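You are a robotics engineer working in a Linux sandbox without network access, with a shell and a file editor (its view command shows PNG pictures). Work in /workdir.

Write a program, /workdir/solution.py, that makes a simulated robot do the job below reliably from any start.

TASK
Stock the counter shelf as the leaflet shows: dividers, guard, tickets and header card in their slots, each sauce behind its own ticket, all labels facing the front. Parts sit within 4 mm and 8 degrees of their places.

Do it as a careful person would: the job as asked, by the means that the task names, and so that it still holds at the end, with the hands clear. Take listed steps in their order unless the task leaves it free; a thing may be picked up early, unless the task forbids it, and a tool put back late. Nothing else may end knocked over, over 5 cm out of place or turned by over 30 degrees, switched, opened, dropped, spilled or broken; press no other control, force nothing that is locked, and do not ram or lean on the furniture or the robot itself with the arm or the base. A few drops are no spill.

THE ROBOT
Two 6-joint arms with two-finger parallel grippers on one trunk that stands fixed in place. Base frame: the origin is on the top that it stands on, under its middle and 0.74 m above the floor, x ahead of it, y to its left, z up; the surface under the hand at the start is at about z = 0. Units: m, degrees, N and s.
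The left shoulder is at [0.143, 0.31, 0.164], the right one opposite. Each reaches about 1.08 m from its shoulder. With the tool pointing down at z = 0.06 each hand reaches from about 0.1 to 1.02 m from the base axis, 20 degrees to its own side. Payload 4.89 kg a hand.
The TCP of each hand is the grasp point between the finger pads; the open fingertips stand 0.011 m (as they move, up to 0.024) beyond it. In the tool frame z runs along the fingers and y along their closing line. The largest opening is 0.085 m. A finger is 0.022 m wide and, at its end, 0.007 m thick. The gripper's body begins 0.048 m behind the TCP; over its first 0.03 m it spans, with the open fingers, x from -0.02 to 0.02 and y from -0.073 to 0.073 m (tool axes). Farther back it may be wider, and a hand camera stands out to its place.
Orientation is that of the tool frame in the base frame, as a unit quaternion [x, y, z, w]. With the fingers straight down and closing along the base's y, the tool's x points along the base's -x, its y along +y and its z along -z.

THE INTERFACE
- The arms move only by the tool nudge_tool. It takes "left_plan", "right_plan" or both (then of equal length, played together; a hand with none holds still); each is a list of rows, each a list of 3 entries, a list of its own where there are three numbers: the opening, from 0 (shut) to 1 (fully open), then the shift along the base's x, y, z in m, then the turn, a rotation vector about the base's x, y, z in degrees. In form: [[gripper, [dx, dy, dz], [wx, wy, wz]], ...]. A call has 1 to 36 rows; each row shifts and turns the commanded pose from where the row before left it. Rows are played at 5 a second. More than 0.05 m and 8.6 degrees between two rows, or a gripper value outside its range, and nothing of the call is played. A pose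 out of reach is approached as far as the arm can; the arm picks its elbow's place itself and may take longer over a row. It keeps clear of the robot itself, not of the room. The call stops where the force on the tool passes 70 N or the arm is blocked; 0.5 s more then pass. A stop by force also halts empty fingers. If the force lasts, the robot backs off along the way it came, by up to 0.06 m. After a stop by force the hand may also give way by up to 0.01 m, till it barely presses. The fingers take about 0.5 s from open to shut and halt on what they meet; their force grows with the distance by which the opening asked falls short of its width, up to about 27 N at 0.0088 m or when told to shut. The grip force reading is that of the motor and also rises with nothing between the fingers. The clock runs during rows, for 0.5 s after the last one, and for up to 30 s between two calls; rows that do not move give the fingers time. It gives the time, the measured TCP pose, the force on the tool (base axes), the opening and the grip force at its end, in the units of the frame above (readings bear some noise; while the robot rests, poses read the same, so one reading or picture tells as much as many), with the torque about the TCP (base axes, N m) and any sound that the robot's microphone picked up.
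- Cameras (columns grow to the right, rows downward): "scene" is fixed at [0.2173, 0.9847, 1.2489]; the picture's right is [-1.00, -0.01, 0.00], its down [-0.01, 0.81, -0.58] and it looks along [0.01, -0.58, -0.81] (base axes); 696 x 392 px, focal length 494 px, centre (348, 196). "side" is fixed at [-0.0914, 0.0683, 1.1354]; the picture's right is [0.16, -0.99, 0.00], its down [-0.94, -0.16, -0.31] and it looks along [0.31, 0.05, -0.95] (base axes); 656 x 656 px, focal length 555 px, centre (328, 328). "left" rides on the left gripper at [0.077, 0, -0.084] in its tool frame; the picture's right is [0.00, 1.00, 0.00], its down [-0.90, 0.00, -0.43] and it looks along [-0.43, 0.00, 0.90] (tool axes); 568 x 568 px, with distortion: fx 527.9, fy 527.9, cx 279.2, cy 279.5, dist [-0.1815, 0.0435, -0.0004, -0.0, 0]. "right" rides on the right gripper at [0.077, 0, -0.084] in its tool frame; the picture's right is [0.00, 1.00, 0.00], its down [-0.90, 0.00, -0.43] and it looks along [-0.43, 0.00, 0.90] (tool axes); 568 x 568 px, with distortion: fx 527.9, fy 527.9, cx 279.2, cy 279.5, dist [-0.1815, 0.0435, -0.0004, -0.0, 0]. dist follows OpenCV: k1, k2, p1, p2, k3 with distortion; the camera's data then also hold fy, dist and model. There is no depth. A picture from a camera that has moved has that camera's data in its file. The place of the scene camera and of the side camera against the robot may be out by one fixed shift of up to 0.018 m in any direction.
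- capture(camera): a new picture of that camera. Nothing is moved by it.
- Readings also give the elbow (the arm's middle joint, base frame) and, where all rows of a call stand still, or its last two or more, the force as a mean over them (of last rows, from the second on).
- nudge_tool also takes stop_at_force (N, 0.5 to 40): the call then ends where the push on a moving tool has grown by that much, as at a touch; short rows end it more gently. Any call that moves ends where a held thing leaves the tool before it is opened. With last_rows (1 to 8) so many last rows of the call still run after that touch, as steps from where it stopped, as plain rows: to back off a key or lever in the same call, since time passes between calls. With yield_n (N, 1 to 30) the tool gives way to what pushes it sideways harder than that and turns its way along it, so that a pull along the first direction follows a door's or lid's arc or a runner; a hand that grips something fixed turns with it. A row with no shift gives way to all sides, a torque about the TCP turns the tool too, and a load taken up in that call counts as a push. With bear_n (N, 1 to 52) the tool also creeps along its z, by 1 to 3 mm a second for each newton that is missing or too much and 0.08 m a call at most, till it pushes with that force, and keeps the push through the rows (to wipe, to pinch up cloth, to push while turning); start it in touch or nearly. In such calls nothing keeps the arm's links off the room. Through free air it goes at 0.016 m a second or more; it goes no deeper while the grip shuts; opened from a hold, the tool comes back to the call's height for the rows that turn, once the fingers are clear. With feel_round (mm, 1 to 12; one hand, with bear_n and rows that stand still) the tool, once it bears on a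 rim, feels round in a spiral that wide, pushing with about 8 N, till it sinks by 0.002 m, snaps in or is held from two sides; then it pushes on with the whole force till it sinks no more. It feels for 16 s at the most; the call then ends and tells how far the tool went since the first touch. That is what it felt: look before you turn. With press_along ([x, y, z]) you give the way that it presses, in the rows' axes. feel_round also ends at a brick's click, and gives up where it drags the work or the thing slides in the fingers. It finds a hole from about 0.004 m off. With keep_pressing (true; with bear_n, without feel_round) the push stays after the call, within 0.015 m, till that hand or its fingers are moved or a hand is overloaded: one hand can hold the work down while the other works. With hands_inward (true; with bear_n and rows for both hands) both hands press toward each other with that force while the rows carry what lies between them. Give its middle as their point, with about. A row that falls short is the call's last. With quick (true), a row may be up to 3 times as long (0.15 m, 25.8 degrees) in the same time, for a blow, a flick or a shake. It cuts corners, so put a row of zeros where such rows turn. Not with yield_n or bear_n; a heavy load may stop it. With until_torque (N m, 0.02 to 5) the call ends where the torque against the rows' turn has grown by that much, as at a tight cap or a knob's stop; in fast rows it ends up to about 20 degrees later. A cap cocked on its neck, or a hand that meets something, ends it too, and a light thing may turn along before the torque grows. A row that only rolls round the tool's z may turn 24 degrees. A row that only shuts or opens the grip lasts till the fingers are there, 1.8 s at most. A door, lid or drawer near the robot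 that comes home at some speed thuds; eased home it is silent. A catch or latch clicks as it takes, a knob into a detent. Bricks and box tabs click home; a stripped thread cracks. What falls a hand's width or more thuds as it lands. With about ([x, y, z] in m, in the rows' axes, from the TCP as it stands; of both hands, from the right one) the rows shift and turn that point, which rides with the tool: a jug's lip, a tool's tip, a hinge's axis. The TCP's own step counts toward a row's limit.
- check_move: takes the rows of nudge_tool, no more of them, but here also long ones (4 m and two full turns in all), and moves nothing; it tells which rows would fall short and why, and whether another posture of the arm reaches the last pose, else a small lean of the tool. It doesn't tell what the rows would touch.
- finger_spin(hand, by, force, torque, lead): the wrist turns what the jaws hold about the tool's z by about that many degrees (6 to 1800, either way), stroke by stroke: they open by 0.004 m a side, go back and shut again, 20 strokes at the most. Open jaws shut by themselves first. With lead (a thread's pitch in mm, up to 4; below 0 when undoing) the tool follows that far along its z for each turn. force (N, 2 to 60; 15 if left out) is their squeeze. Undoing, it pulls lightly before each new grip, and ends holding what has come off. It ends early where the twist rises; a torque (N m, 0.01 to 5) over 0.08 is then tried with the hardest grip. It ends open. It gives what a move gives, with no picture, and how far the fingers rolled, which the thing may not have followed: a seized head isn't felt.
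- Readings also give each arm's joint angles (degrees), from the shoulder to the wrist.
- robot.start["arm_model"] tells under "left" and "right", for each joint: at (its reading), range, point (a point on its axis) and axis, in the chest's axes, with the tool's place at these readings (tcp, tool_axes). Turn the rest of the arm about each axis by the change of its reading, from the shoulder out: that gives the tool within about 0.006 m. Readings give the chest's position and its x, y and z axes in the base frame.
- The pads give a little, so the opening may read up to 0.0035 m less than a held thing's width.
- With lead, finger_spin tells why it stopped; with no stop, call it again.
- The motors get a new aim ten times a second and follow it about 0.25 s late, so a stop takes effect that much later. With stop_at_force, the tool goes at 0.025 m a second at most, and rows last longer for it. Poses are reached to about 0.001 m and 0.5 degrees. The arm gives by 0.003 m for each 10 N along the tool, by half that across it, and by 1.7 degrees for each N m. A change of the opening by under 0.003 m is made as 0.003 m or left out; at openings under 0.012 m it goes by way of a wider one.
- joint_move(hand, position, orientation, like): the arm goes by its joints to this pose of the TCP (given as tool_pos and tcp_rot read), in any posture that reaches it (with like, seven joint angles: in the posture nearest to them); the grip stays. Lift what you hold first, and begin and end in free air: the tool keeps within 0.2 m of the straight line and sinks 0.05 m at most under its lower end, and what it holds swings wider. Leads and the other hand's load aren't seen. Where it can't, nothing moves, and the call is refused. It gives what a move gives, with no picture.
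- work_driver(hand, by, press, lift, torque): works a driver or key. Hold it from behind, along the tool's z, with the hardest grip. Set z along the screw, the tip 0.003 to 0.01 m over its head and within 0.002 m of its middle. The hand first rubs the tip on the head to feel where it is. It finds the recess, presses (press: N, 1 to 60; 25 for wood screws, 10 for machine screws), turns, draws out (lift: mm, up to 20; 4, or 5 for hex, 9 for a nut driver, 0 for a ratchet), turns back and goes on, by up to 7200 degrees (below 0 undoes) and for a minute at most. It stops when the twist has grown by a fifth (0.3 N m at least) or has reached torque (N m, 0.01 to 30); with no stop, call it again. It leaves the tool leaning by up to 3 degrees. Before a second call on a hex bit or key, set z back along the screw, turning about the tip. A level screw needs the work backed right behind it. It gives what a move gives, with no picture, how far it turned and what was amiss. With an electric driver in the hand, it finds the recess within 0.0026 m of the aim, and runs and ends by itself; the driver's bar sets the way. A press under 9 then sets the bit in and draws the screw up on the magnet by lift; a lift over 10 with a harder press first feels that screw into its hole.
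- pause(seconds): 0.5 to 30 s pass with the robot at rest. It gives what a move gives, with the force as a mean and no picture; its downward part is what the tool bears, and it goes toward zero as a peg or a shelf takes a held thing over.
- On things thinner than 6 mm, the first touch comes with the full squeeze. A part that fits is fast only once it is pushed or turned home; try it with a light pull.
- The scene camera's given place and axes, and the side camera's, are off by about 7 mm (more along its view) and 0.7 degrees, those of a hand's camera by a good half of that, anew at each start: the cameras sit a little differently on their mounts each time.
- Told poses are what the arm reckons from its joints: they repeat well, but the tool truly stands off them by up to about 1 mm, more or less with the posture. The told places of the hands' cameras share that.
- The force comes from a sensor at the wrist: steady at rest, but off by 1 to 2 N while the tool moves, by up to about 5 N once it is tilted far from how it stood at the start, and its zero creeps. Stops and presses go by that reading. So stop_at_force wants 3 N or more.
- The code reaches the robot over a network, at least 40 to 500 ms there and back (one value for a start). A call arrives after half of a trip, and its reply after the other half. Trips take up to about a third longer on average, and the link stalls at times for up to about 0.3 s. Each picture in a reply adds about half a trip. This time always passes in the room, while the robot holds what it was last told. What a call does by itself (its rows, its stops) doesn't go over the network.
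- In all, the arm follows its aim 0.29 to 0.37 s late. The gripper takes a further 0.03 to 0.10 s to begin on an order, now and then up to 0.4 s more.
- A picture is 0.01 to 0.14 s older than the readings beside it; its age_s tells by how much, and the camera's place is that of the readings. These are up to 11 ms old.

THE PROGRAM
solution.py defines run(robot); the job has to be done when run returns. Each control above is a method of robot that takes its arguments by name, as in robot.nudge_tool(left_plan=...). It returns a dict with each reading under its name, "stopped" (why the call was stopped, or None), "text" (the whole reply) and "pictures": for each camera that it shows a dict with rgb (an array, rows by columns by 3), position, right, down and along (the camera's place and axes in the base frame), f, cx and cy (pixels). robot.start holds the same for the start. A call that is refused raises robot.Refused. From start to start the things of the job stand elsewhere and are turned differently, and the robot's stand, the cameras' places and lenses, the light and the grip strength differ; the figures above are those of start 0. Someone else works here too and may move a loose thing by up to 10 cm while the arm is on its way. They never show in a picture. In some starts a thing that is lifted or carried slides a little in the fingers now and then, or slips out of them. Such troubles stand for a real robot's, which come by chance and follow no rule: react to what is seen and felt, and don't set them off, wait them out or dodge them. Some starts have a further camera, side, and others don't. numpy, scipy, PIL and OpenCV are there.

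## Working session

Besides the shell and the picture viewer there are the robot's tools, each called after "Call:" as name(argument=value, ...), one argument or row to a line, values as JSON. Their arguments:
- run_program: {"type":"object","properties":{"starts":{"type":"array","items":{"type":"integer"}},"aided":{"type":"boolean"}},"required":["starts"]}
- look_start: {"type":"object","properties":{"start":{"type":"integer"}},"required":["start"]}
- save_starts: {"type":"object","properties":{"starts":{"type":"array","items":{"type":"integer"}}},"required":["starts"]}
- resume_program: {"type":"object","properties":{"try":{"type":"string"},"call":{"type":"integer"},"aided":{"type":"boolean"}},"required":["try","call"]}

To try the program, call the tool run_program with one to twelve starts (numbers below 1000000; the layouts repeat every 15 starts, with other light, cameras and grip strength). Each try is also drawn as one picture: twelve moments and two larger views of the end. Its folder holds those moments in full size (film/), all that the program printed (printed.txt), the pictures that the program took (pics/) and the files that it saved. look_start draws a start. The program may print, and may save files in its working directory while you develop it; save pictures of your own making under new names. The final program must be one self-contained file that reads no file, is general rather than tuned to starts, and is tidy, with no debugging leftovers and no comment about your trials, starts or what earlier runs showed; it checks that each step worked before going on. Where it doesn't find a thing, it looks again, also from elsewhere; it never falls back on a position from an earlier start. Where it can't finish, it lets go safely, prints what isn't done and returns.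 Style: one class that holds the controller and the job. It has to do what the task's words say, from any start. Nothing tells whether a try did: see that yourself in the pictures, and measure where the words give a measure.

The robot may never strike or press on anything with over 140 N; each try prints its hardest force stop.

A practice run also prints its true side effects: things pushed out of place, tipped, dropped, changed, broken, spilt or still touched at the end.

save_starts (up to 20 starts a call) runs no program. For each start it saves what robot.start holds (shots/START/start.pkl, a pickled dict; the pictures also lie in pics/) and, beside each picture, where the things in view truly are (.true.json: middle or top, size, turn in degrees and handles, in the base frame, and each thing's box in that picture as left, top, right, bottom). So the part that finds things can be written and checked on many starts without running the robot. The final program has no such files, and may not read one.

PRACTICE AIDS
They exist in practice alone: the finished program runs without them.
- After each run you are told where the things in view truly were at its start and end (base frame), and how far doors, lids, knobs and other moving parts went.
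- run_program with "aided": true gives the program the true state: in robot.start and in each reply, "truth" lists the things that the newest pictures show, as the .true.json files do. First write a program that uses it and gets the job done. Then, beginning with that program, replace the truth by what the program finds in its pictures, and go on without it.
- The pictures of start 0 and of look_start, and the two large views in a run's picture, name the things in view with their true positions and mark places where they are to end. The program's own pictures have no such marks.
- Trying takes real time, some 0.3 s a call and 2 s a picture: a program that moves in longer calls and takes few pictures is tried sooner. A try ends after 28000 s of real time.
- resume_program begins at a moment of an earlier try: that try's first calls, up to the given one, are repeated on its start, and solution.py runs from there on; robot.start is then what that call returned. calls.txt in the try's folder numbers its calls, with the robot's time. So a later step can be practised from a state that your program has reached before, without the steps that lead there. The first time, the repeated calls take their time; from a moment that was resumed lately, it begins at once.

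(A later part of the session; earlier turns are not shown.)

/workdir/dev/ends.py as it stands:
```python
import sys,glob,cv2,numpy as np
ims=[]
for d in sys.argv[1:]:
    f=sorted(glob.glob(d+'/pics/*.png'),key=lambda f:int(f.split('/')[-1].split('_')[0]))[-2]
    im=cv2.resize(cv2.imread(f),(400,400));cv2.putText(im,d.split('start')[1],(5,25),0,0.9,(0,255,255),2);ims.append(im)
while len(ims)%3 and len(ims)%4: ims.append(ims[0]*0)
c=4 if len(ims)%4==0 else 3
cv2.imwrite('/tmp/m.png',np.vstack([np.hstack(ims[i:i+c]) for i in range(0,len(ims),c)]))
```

View /tmp/m.png

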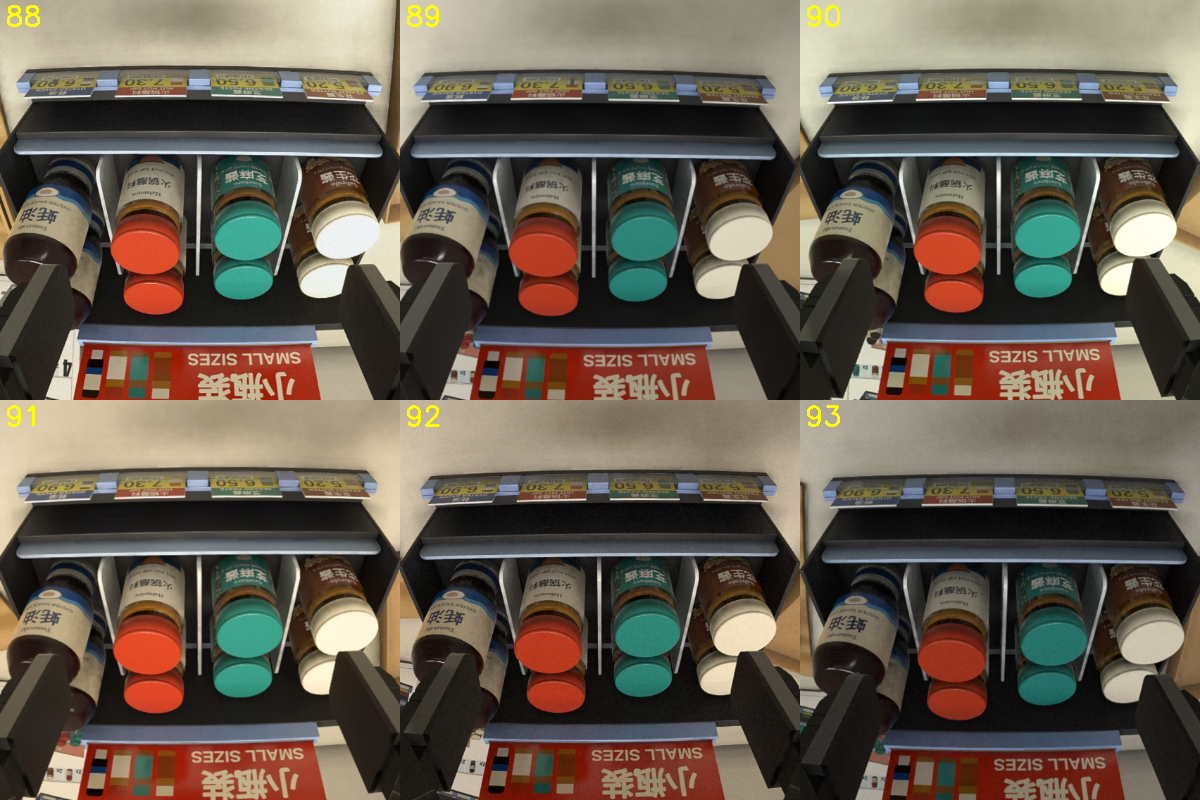

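Call:
run_program(
  starts=[95,96,98,101],
)

```text
start 95: the program ran to its end; ended at 1732 s after 670 calls; force stops 0; side effects: none; picture: runs/052_start95/film.png
truly, at the start (base frame, m): shelf divider middle [0.338, -0.291, 0.032], turned 20.0 degrees; shelf divider middle [0.355, -0.336, 0.032], turned 20.0 degrees; shelf divider middle [0.371, -0.381, 0.032], turned 20.0 degrees; front guard middle [0.363, -0.489, 0.022], turned 20.0 degrees; header card middle [0.348, -0.447, 0.046], turned 20.0 degrees; peanut butter price ticket middle [0.2, -0.438, 0.028], turned -70.0 degrees; sesame paste price ticket middle [0.258, -0.416, 0.028], turned -70.0 degrees; hot pot dip price ticket middle [0.173, -0.364, 0.028], turned -70.0 degrees; oyster sauce price ticket middle [0.231, -0.343, 0.028], turned -70.0 degrees; small sesame paste jar middle [0.246, 0.365, 0.044], turned -47.0 degrees; small peanut butter jar middle [0.237, 0.287, 0.044], turned -132.0 degrees; small hot pot dip jar middle [0.227, 0.21, 0.052], turned -22.0 degrees; small peanut butter jar middle [0.324, 0.355, 0.044], turned -177.0 degrees; small sesame paste jar middle [0.314, 0.278, 0.044], turned -117.0 degrees; small hot pot dip jar middle [0.305, 0.201, 0.052], turned -82.0 degrees; small oyster sauce bottle middle [0.392, 0.268, 0.063], turned -152.0 degrees
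truly, at the end (base frame, m): shelf divider middle [0.339, -0.106, 0.074], turned 0.0 degrees; shelf divider middle [0.339, -0.03, 0.074], turned 0.0 degrees; shelf divider middle [0.339, 0.046, 0.074], turned 0.0 degrees; front guard middle [0.27, -0.03, 0.064], turned -90.0 degrees; header card middle [0.411, -0.03, 0.188], turned -90.0 degrees; peanut butter price ticket middle [0.236, 0.084, 0.028], turned -90.0 degrees; sesame paste price ticket middle [0.236, 0.008, 0.028], turned -90.0 degrees; hot pot dip price ticket middle [0.236, -0.069, 0.028], turned -90.0 degrees; oyster sauce price ticket middle [0.237, -0.144, 0.028], turned -90.0 degrees; small sesame paste jar middle [0.309, 0.008, 0.09], turned -90.0 degrees; small peanut butter jar middle [0.368, 0.084, 0.09], turned -91.0 degrees; small hot pot dip jar middle [0.368, -0.069, 0.098], turned -91.0 degrees; small peanut butter jar middle [0.309, 0.084, 0.09], turned -92.0 degrees; small sesame paste jar middle [0.367, 0.007, 0.09], turned -91.0 degrees; small hot pot dip jar middle [0.309, -0.069, 0.098], turned -90.0 degrees; small oyster sauce bottle middle [0.366, -0.144, 0.109], turned -90.0 degrees
The shelf is stocked.

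start 96: the program ran to its end; ended at 1724 s after 765 calls; force stops 0; side effects: none; picture: runs/052_start96/film.png
truly, at the start (base frame, m): shelf divider middle [0.328, -0.267, 0.032], turned 4.0 degrees; shelf divider middle [0.332, -0.315, 0.032], turned 4.0 degrees; shelf divider middle [0.336, -0.363, 0.032], turned 4.0 degrees; front guard middle [0.298, -0.465, 0.022], turned 4.0 degrees; header card middle [0.295, -0.42, 0.046], turned 4.0 degrees; peanut butter price ticket middle [0.156, -0.371, 0.028], turned -86.0 degrees; sesame paste price ticket middle [0.217, -0.366, 0.028], turned -86.0 degrees; hot pot dip price ticket middle [0.15, -0.293, 0.028], turned -86.0 degrees; oyster sauce price ticket middle [0.212, -0.288, 0.028], turned -86.0 degrees; small sesame paste jar middle [0.212, 0.39, 0.044], turned -25.0 degrees; small peanut butter jar middle [0.232, 0.315, 0.044], turned -110.0 degrees; small hot pot dip jar middle [0.252, 0.239, 0.052], turned 0.0 degrees; small peanut butter jar middle [0.288, 0.41, 0.044], turned -155.0 degrees; small sesame paste jar middle [0.307, 0.334, 0.044], turned -95.0 degrees; small hot pot dip jar middle [0.327, 0.259, 0.052], turned -60.0 degrees; small oyster sauce bottle middle [0.383, 0.354, 0.063], turned -130.0 degrees
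truly, at the end (base frame, m): shelf divider middle [0.339, -0.106, 0.074], turned 0.0 degrees; shelf divider middle [0.339, -0.03, 0.074], turned 0.0 degrees; shelf divider middle [0.339, 0.046, 0.074], turned 0.0 degrees; front guard middle [0.27, -0.03, 0.064], turned -90.0 degrees; header card middle [0.411, -0.029, 0.188], turned -90.0 degrees; peanut butter price ticket middle [0.236, 0.085, 0.028], turned -90.0 degrees; sesame paste price ticket middle [0.236, 0.008, 0.028], turned -90.0 degrees; hot pot dip price ticket middle [0.236, -0.068, 0.028], turned -90.0 degrees; oyster sauce price ticket middle [0.236, -0.143, 0.028], turned -90.0 degrees; small sesame paste jar middle [0.308, 0.007, 0.09], turned -91.0 degrees; small peanut butter jar middle [0.368, 0.084, 0.09], turned -90.0 degrees; small hot pot dip jar middle [0.309, -0.068, 0.098], turned -89.0 degrees; small peanut butter jar middle [0.309, 0.085, 0.09], turned -92.0 degrees; small sesame paste jar middle [0.368, 0.009, 0.09], turned -89.0 degrees; small hot pot dip jar middle [0.368, -0.067, 0.098], turned -88.0 degrees; small oyster sauce bottle middle [0.367, -0.143, 0.109], turned -90.0 degrees
Trouble: the divider has slipped out of the fingers.
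Trouble: the sesame ticket has slipped out of the fingers.
The shelf is stocked.

start 98: the program ran to its end; ended at 1823 s after 831 calls; force stops 0; side effects: none; picture: runs/052_start98/film.png
truly, at the start (base frame, m): shelf divider middle [0.378, -0.294, 0.032], turned -3.0 degrees; shelf divider middle [0.375, -0.342, 0.032], turned -3.0 degrees; shelf divider middle [0.372, -0.389, 0.032], turned -3.0 degrees; front guard middle [0.321, -0.486, 0.022], turned -3.0 degrees; header card middle [0.324, -0.441, 0.046], turned -3.0 degrees; peanut butter price ticket middle [0.193, -0.373, 0.028], turned -93.0 degrees; sesame paste price ticket middle [0.254, -0.376, 0.028], turned -93.0 degrees; hot pot dip price ticket middle [0.197, -0.295, 0.028], turned -93.0 degrees; oyster sauce price ticket middle [0.259, -0.298, 0.028], turned -93.0 degrees; small sesame paste jar middle [0.218, 0.408, 0.044], turned -37.0 degrees; small peanut butter jar middle [0.222, 0.331, 0.044], turned -122.0 degrees; small hot pot dip jar middle [0.226, 0.253, 0.052], turned -12.0 degrees; small peanut butter jar middle [0.296, 0.412, 0.044], turned -167.0 degrees; small sesame paste jar middle [0.3, 0.334, 0.044], turned -107.0 degrees; small hot pot dip jar middle [0.304, 0.256, 0.052], turned -72.0 degrees; small oyster sauce bottle middle [0.378, 0.338, 0.063], turned -142.0 degrees
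truly, at the end (base frame, m): shelf divider middle [0.339, -0.106, 0.074], turned 0.0 degrees; shelf divider middle [0.339, -0.03, 0.074], turned 0.0 degrees; shelf divider middle [0.339, 0.046, 0.074], turned 0.0 degrees; front guard middle [0.27, -0.03, 0.064], turned -90.0 degrees; header card middle [0.411, -0.031, 0.188], turned -90.0 degrees; peanut butter price ticket middle [0.236, 0.084, 0.028], turned -90.0 degrees; sesame paste price ticket middle [0.236, 0.007, 0.028], turned -90.0 degrees; hot pot dip price ticket middle [0.236, -0.068, 0.028], turned -90.0 degrees; oyster sauce price ticket middle [0.237, -0.144, 0.028], turned -90.0 degrees; small sesame paste jar middle [0.368, 0.008, 0.09], turned -89.0 degrees; small peanut butter jar middle [0.368, 0.085, 0.09], turned -90.0 degrees; small hot pot dip jar middle [0.369, -0.067, 0.098], turned -88.0 degrees; small peanut butter jar middle [0.311, 0.083, 0.09], turned -92.0 degrees; small sesame paste jar middle [0.311, 0.006, 0.09], turned -94.0 degrees; small hot pot dip jar middle [0.309, -0.067, 0.098], turned -89.0 degrees; small oyster sauce bottle middle [0.31, -0.144, 0.109], turned -90.0 degrees
Not done: hot pot.

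start 101: the program ran to its end; ended at 1479 s after 666 calls; force stops 0; side effects: none; picture: runs/052_start101/film.png
truly, at the start (base frame, m): shelf divider middle [0.396, -0.216, 0.032], turned 0.0 degrees; shelf divider middle [0.395, -0.264, 0.032], turned 0.0 degrees; shelf divider middle [0.395, -0.312, 0.032], turned 0.0 degrees; front guard middle [0.349, -0.411, 0.022], turned 0.0 degrees; header card middle [0.349, -0.366, 0.046], turned 0.0 degrees; peanut butter price ticket middle [0.215, -0.305, 0.028], turned -90.0 degrees; sesame paste price ticket middle [0.277, -0.306, 0.028], turned -90.0 degrees; hot pot dip price ticket middle [0.215, -0.227, 0.028], turned -90.0 degrees; oyster sauce price ticket middle [0.277, -0.228, 0.028], turned -90.0 degrees; small sesame paste jar middle [0.244, 0.413, 0.044], turned -35.0 degrees; small peanut butter jar middle [0.251, 0.335, 0.044], turned -120.0 degrees; small hot pot dip jar middle [0.258, 0.257, 0.052], turned -10.0 degrees; small peanut butter jar middle [0.322, 0.42, 0.044], turned -165.0 degrees; small sesame paste jar middle [0.329, 0.342, 0.044], turned -105.0 degrees; small hot pot dip jar middle [0.336, 0.264, 0.052], turned -70.0 degrees; small oyster sauce bottle middle [0.407, 0.349, 0.063], turned -140.0 degrees
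truly, at the end (base frame, m): shelf divider middle [0.339, -0.056, 0.074], turned 0.0 degrees; shelf divider middle [0.339, 0.02, 0.074], turned 0.0 degrees; shelf divider middle [0.339, 0.096, 0.074], turned 0.0 degrees; front guard middle [0.27, 0.021, 0.064], turned -90.0 degrees; header card middle [0.411, 0.021, 0.188], turned -90.0 degrees; peanut butter price ticket middle [0.236, 0.133, 0.028], turned -90.0 degrees; sesame paste price ticket middle [0.236, 0.058, 0.028], turned -90.0 degrees; hot pot dip price ticket middle [0.236, -0.017, 0.028], turned -90.0 degrees; oyster sauce price ticket middle [0.236, -0.094, 0.028], turned -90.0 degrees; small sesame paste jar middle [0.368, 0.058, 0.09], turned -90.0 degrees; small peanut butter jar middle [0.368, 0.133, 0.09], turned -89.0 degrees; small hot pot dip jar middle [0.309, -0.016, 0.098], turned -86.0 degrees; small peanut butter jar middle [0.31, 0.134, 0.09], turned -91.0 degrees; small sesame paste jar middle [0.309, 0.059, 0.09], turned -92.0 degrees; small hot pot dip jar middle [0.367, -0.016, 0.098], turned -87.0 degrees; small oyster sauce bottle middle [0.31, -0.093, 0.109], turned -90.0 degrees
Trouble: the peanut has slipped out of the fingers.
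The shelf is stocked.
```

```bash
cd /workdir; cmp solution.py /tmp/solution_final.py && echo same; python3 dev/ends.py runs/*_start95 runs/*_start96 runs/*_start98 runs/*_start101
```

```text
same
```

```bash
cd /workdir; cmp solution.py /tmp/solution_final.py && cmp solution.py runs/052_start98/solution.py && echo same; cat runs/052_start98/printed.txt; grep -n -A32 'def check_place' solution.py; grep -n -A16 'def inspect' solution.py; python3 dev/ends.py runs/052_start95 runs/052_start96 runs/052_start98 runs/052_start101
```

```text
same
Not done: hot pot.
1937:    def check_place(self, thing, views):
1938-        """Measure a thing that stands on the shelf, and note whether it is as it should be. Tells whether it shows."""
1939-        place = min((self.shelf.pose @ place for place in self.places[thing.name]),
1940-                    key=lambda place: np.linalg.norm((place - thing.pose)[:3, 3]))
1941-        if thing.kind in PLATES:
1942-            thing.pose = place
1943-            match = self.refit(views, thing, [2, 0.3, 2, 1, 1.5, 0.2], 15)
1944-        else:
1945-            thing.pose = stand(*thing.pose[:2, 3], yaw_of(thing.pose), place[2, 3])
1946-            match = self.refit(views, thing, [2, 2, 0, 0, 0, 0], 25)
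1947-            self.read_label(thing, views)
1948-        move, spin = step_between(place, thing.pose)
1949-        shows = match > (0.55 if thing.kind in PLATES else 0.45)
1950-        thing.done = shows and np.linalg.norm(move) < 3.2 and np.linalg.norm(spin) < 6
1951-        return shows
1952-
1953-    def inspect(self, things):
1954-        """Measure things on the shelf from its front. Tells whether they all show."""
1955-        self.withdraw()
1956-        views = self.look_round(self.shelf, [-20, 0, 70], 330, (50, 0, -50), 42)
1957-        return all([self.check_place(thing, views) for thing in things])
1958-
1959-    def deliver(self, plan):
1960-        """Take a thing to its place while the other hand watches."""
1961-        thing, hand, goal, watcher = plan.thing, plan.hand, plan.goal, OTHER[plan.hand]
1962-        hover = hover_over(thing.kind, goal)
1963-        seat = {'divider': self.seat_plate, 'header': self.seat_plate, 'guard': self.seat_guard,
1964-                'ticket': self.seat_ticket}.get(thing.kind, self.seat_jar)
1965-        if plan.pinch is None:
1966-            self.take(hand, thing, plan.grasp)
1967-        else:
1968-            self.hand_over(plan)
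1969-        ways = islice(self.routes(hand, self.aim[hand], hover @ self.load[hand][1], **self.setting(hand)), 4)
1953:    def inspect(self, things):
1954-        """Measure things on the shelf from its front. Tells whether they all show."""
1955-        self.withdraw()
1956-        views = self.look_round(self.shelf, [-20, 0, 70], 330, (50, 0, -50), 42)
1957-        return all([self.check_place(thing, views) for thing in things])
1958-
1959-    def deliver(self, plan):
1960-        """Take a thing to its place while the other hand watches."""
1961-        thing, hand, goal, watcher = plan.thing, plan.hand, plan.goal, OTHER[plan.hand]
1962-        hover = hover_over(thing.kind, goal)
1963-        seat = {'divider': self.seat_plate, 'header': self.seat_plate, 'guard': self.seat_guard,
1964-                'ticket': self.seat_ticket}.get(thing.kind, self.seat_jar)
1965-        if plan.pinch is None:
1966-            self.take(hand, thing, plan.grasp)
1967-        else:
1968-            self.hand_over(plan)
1969-        ways = islice(self.routes(hand, self.aim[hand], hover @ self.load[hand][1], **self.setting(hand)), 4)
```

View /tmp/m.png

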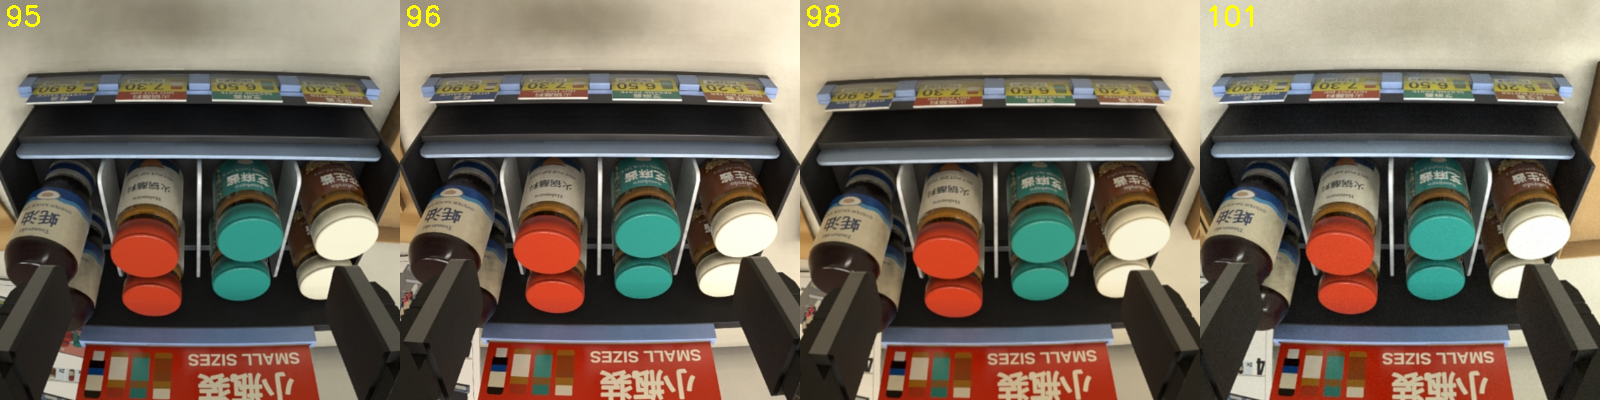

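View /workdir/runs/052_start98/film.png

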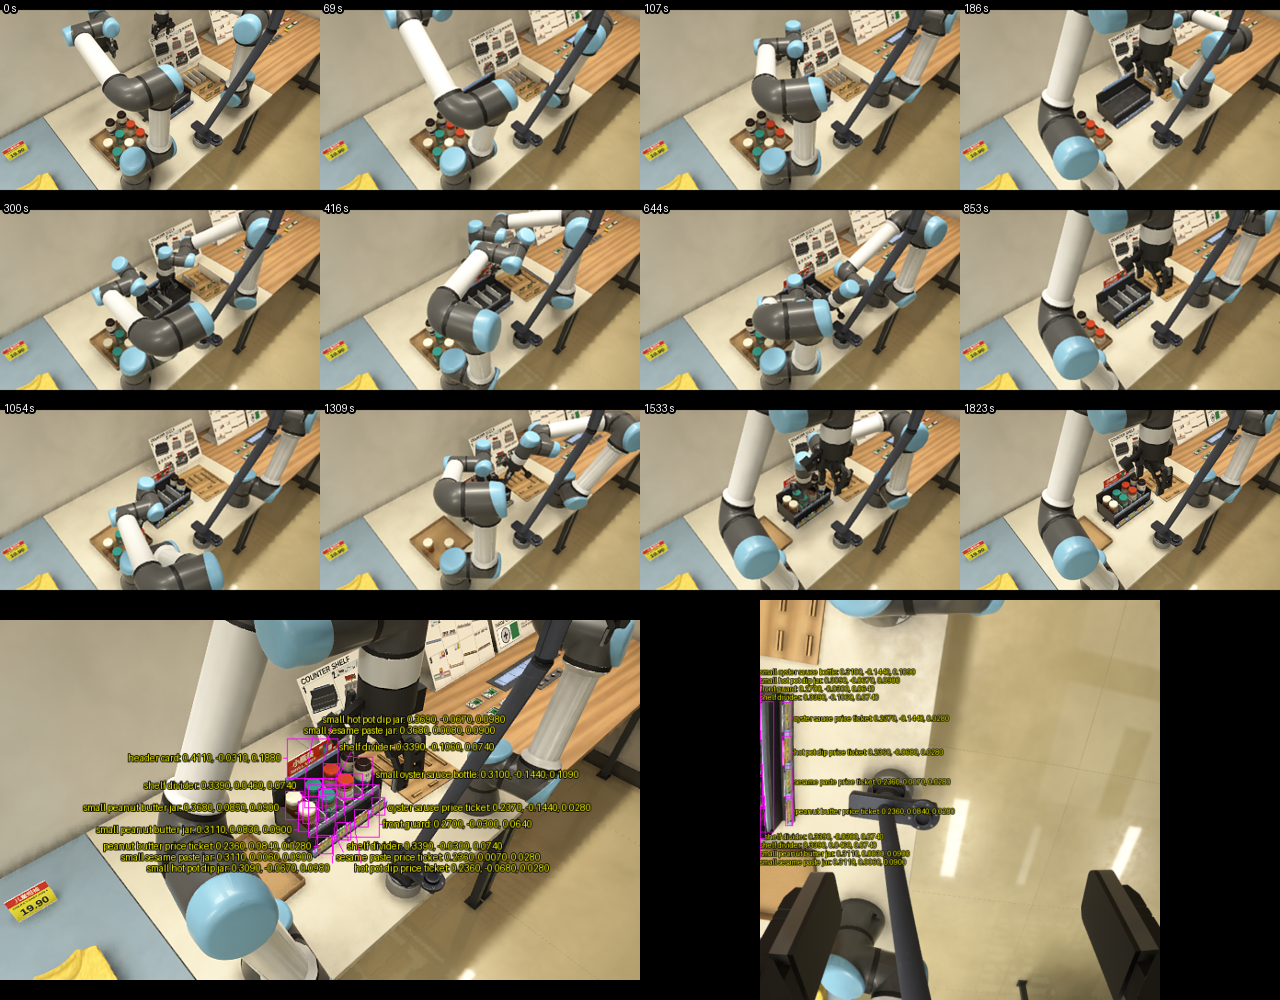

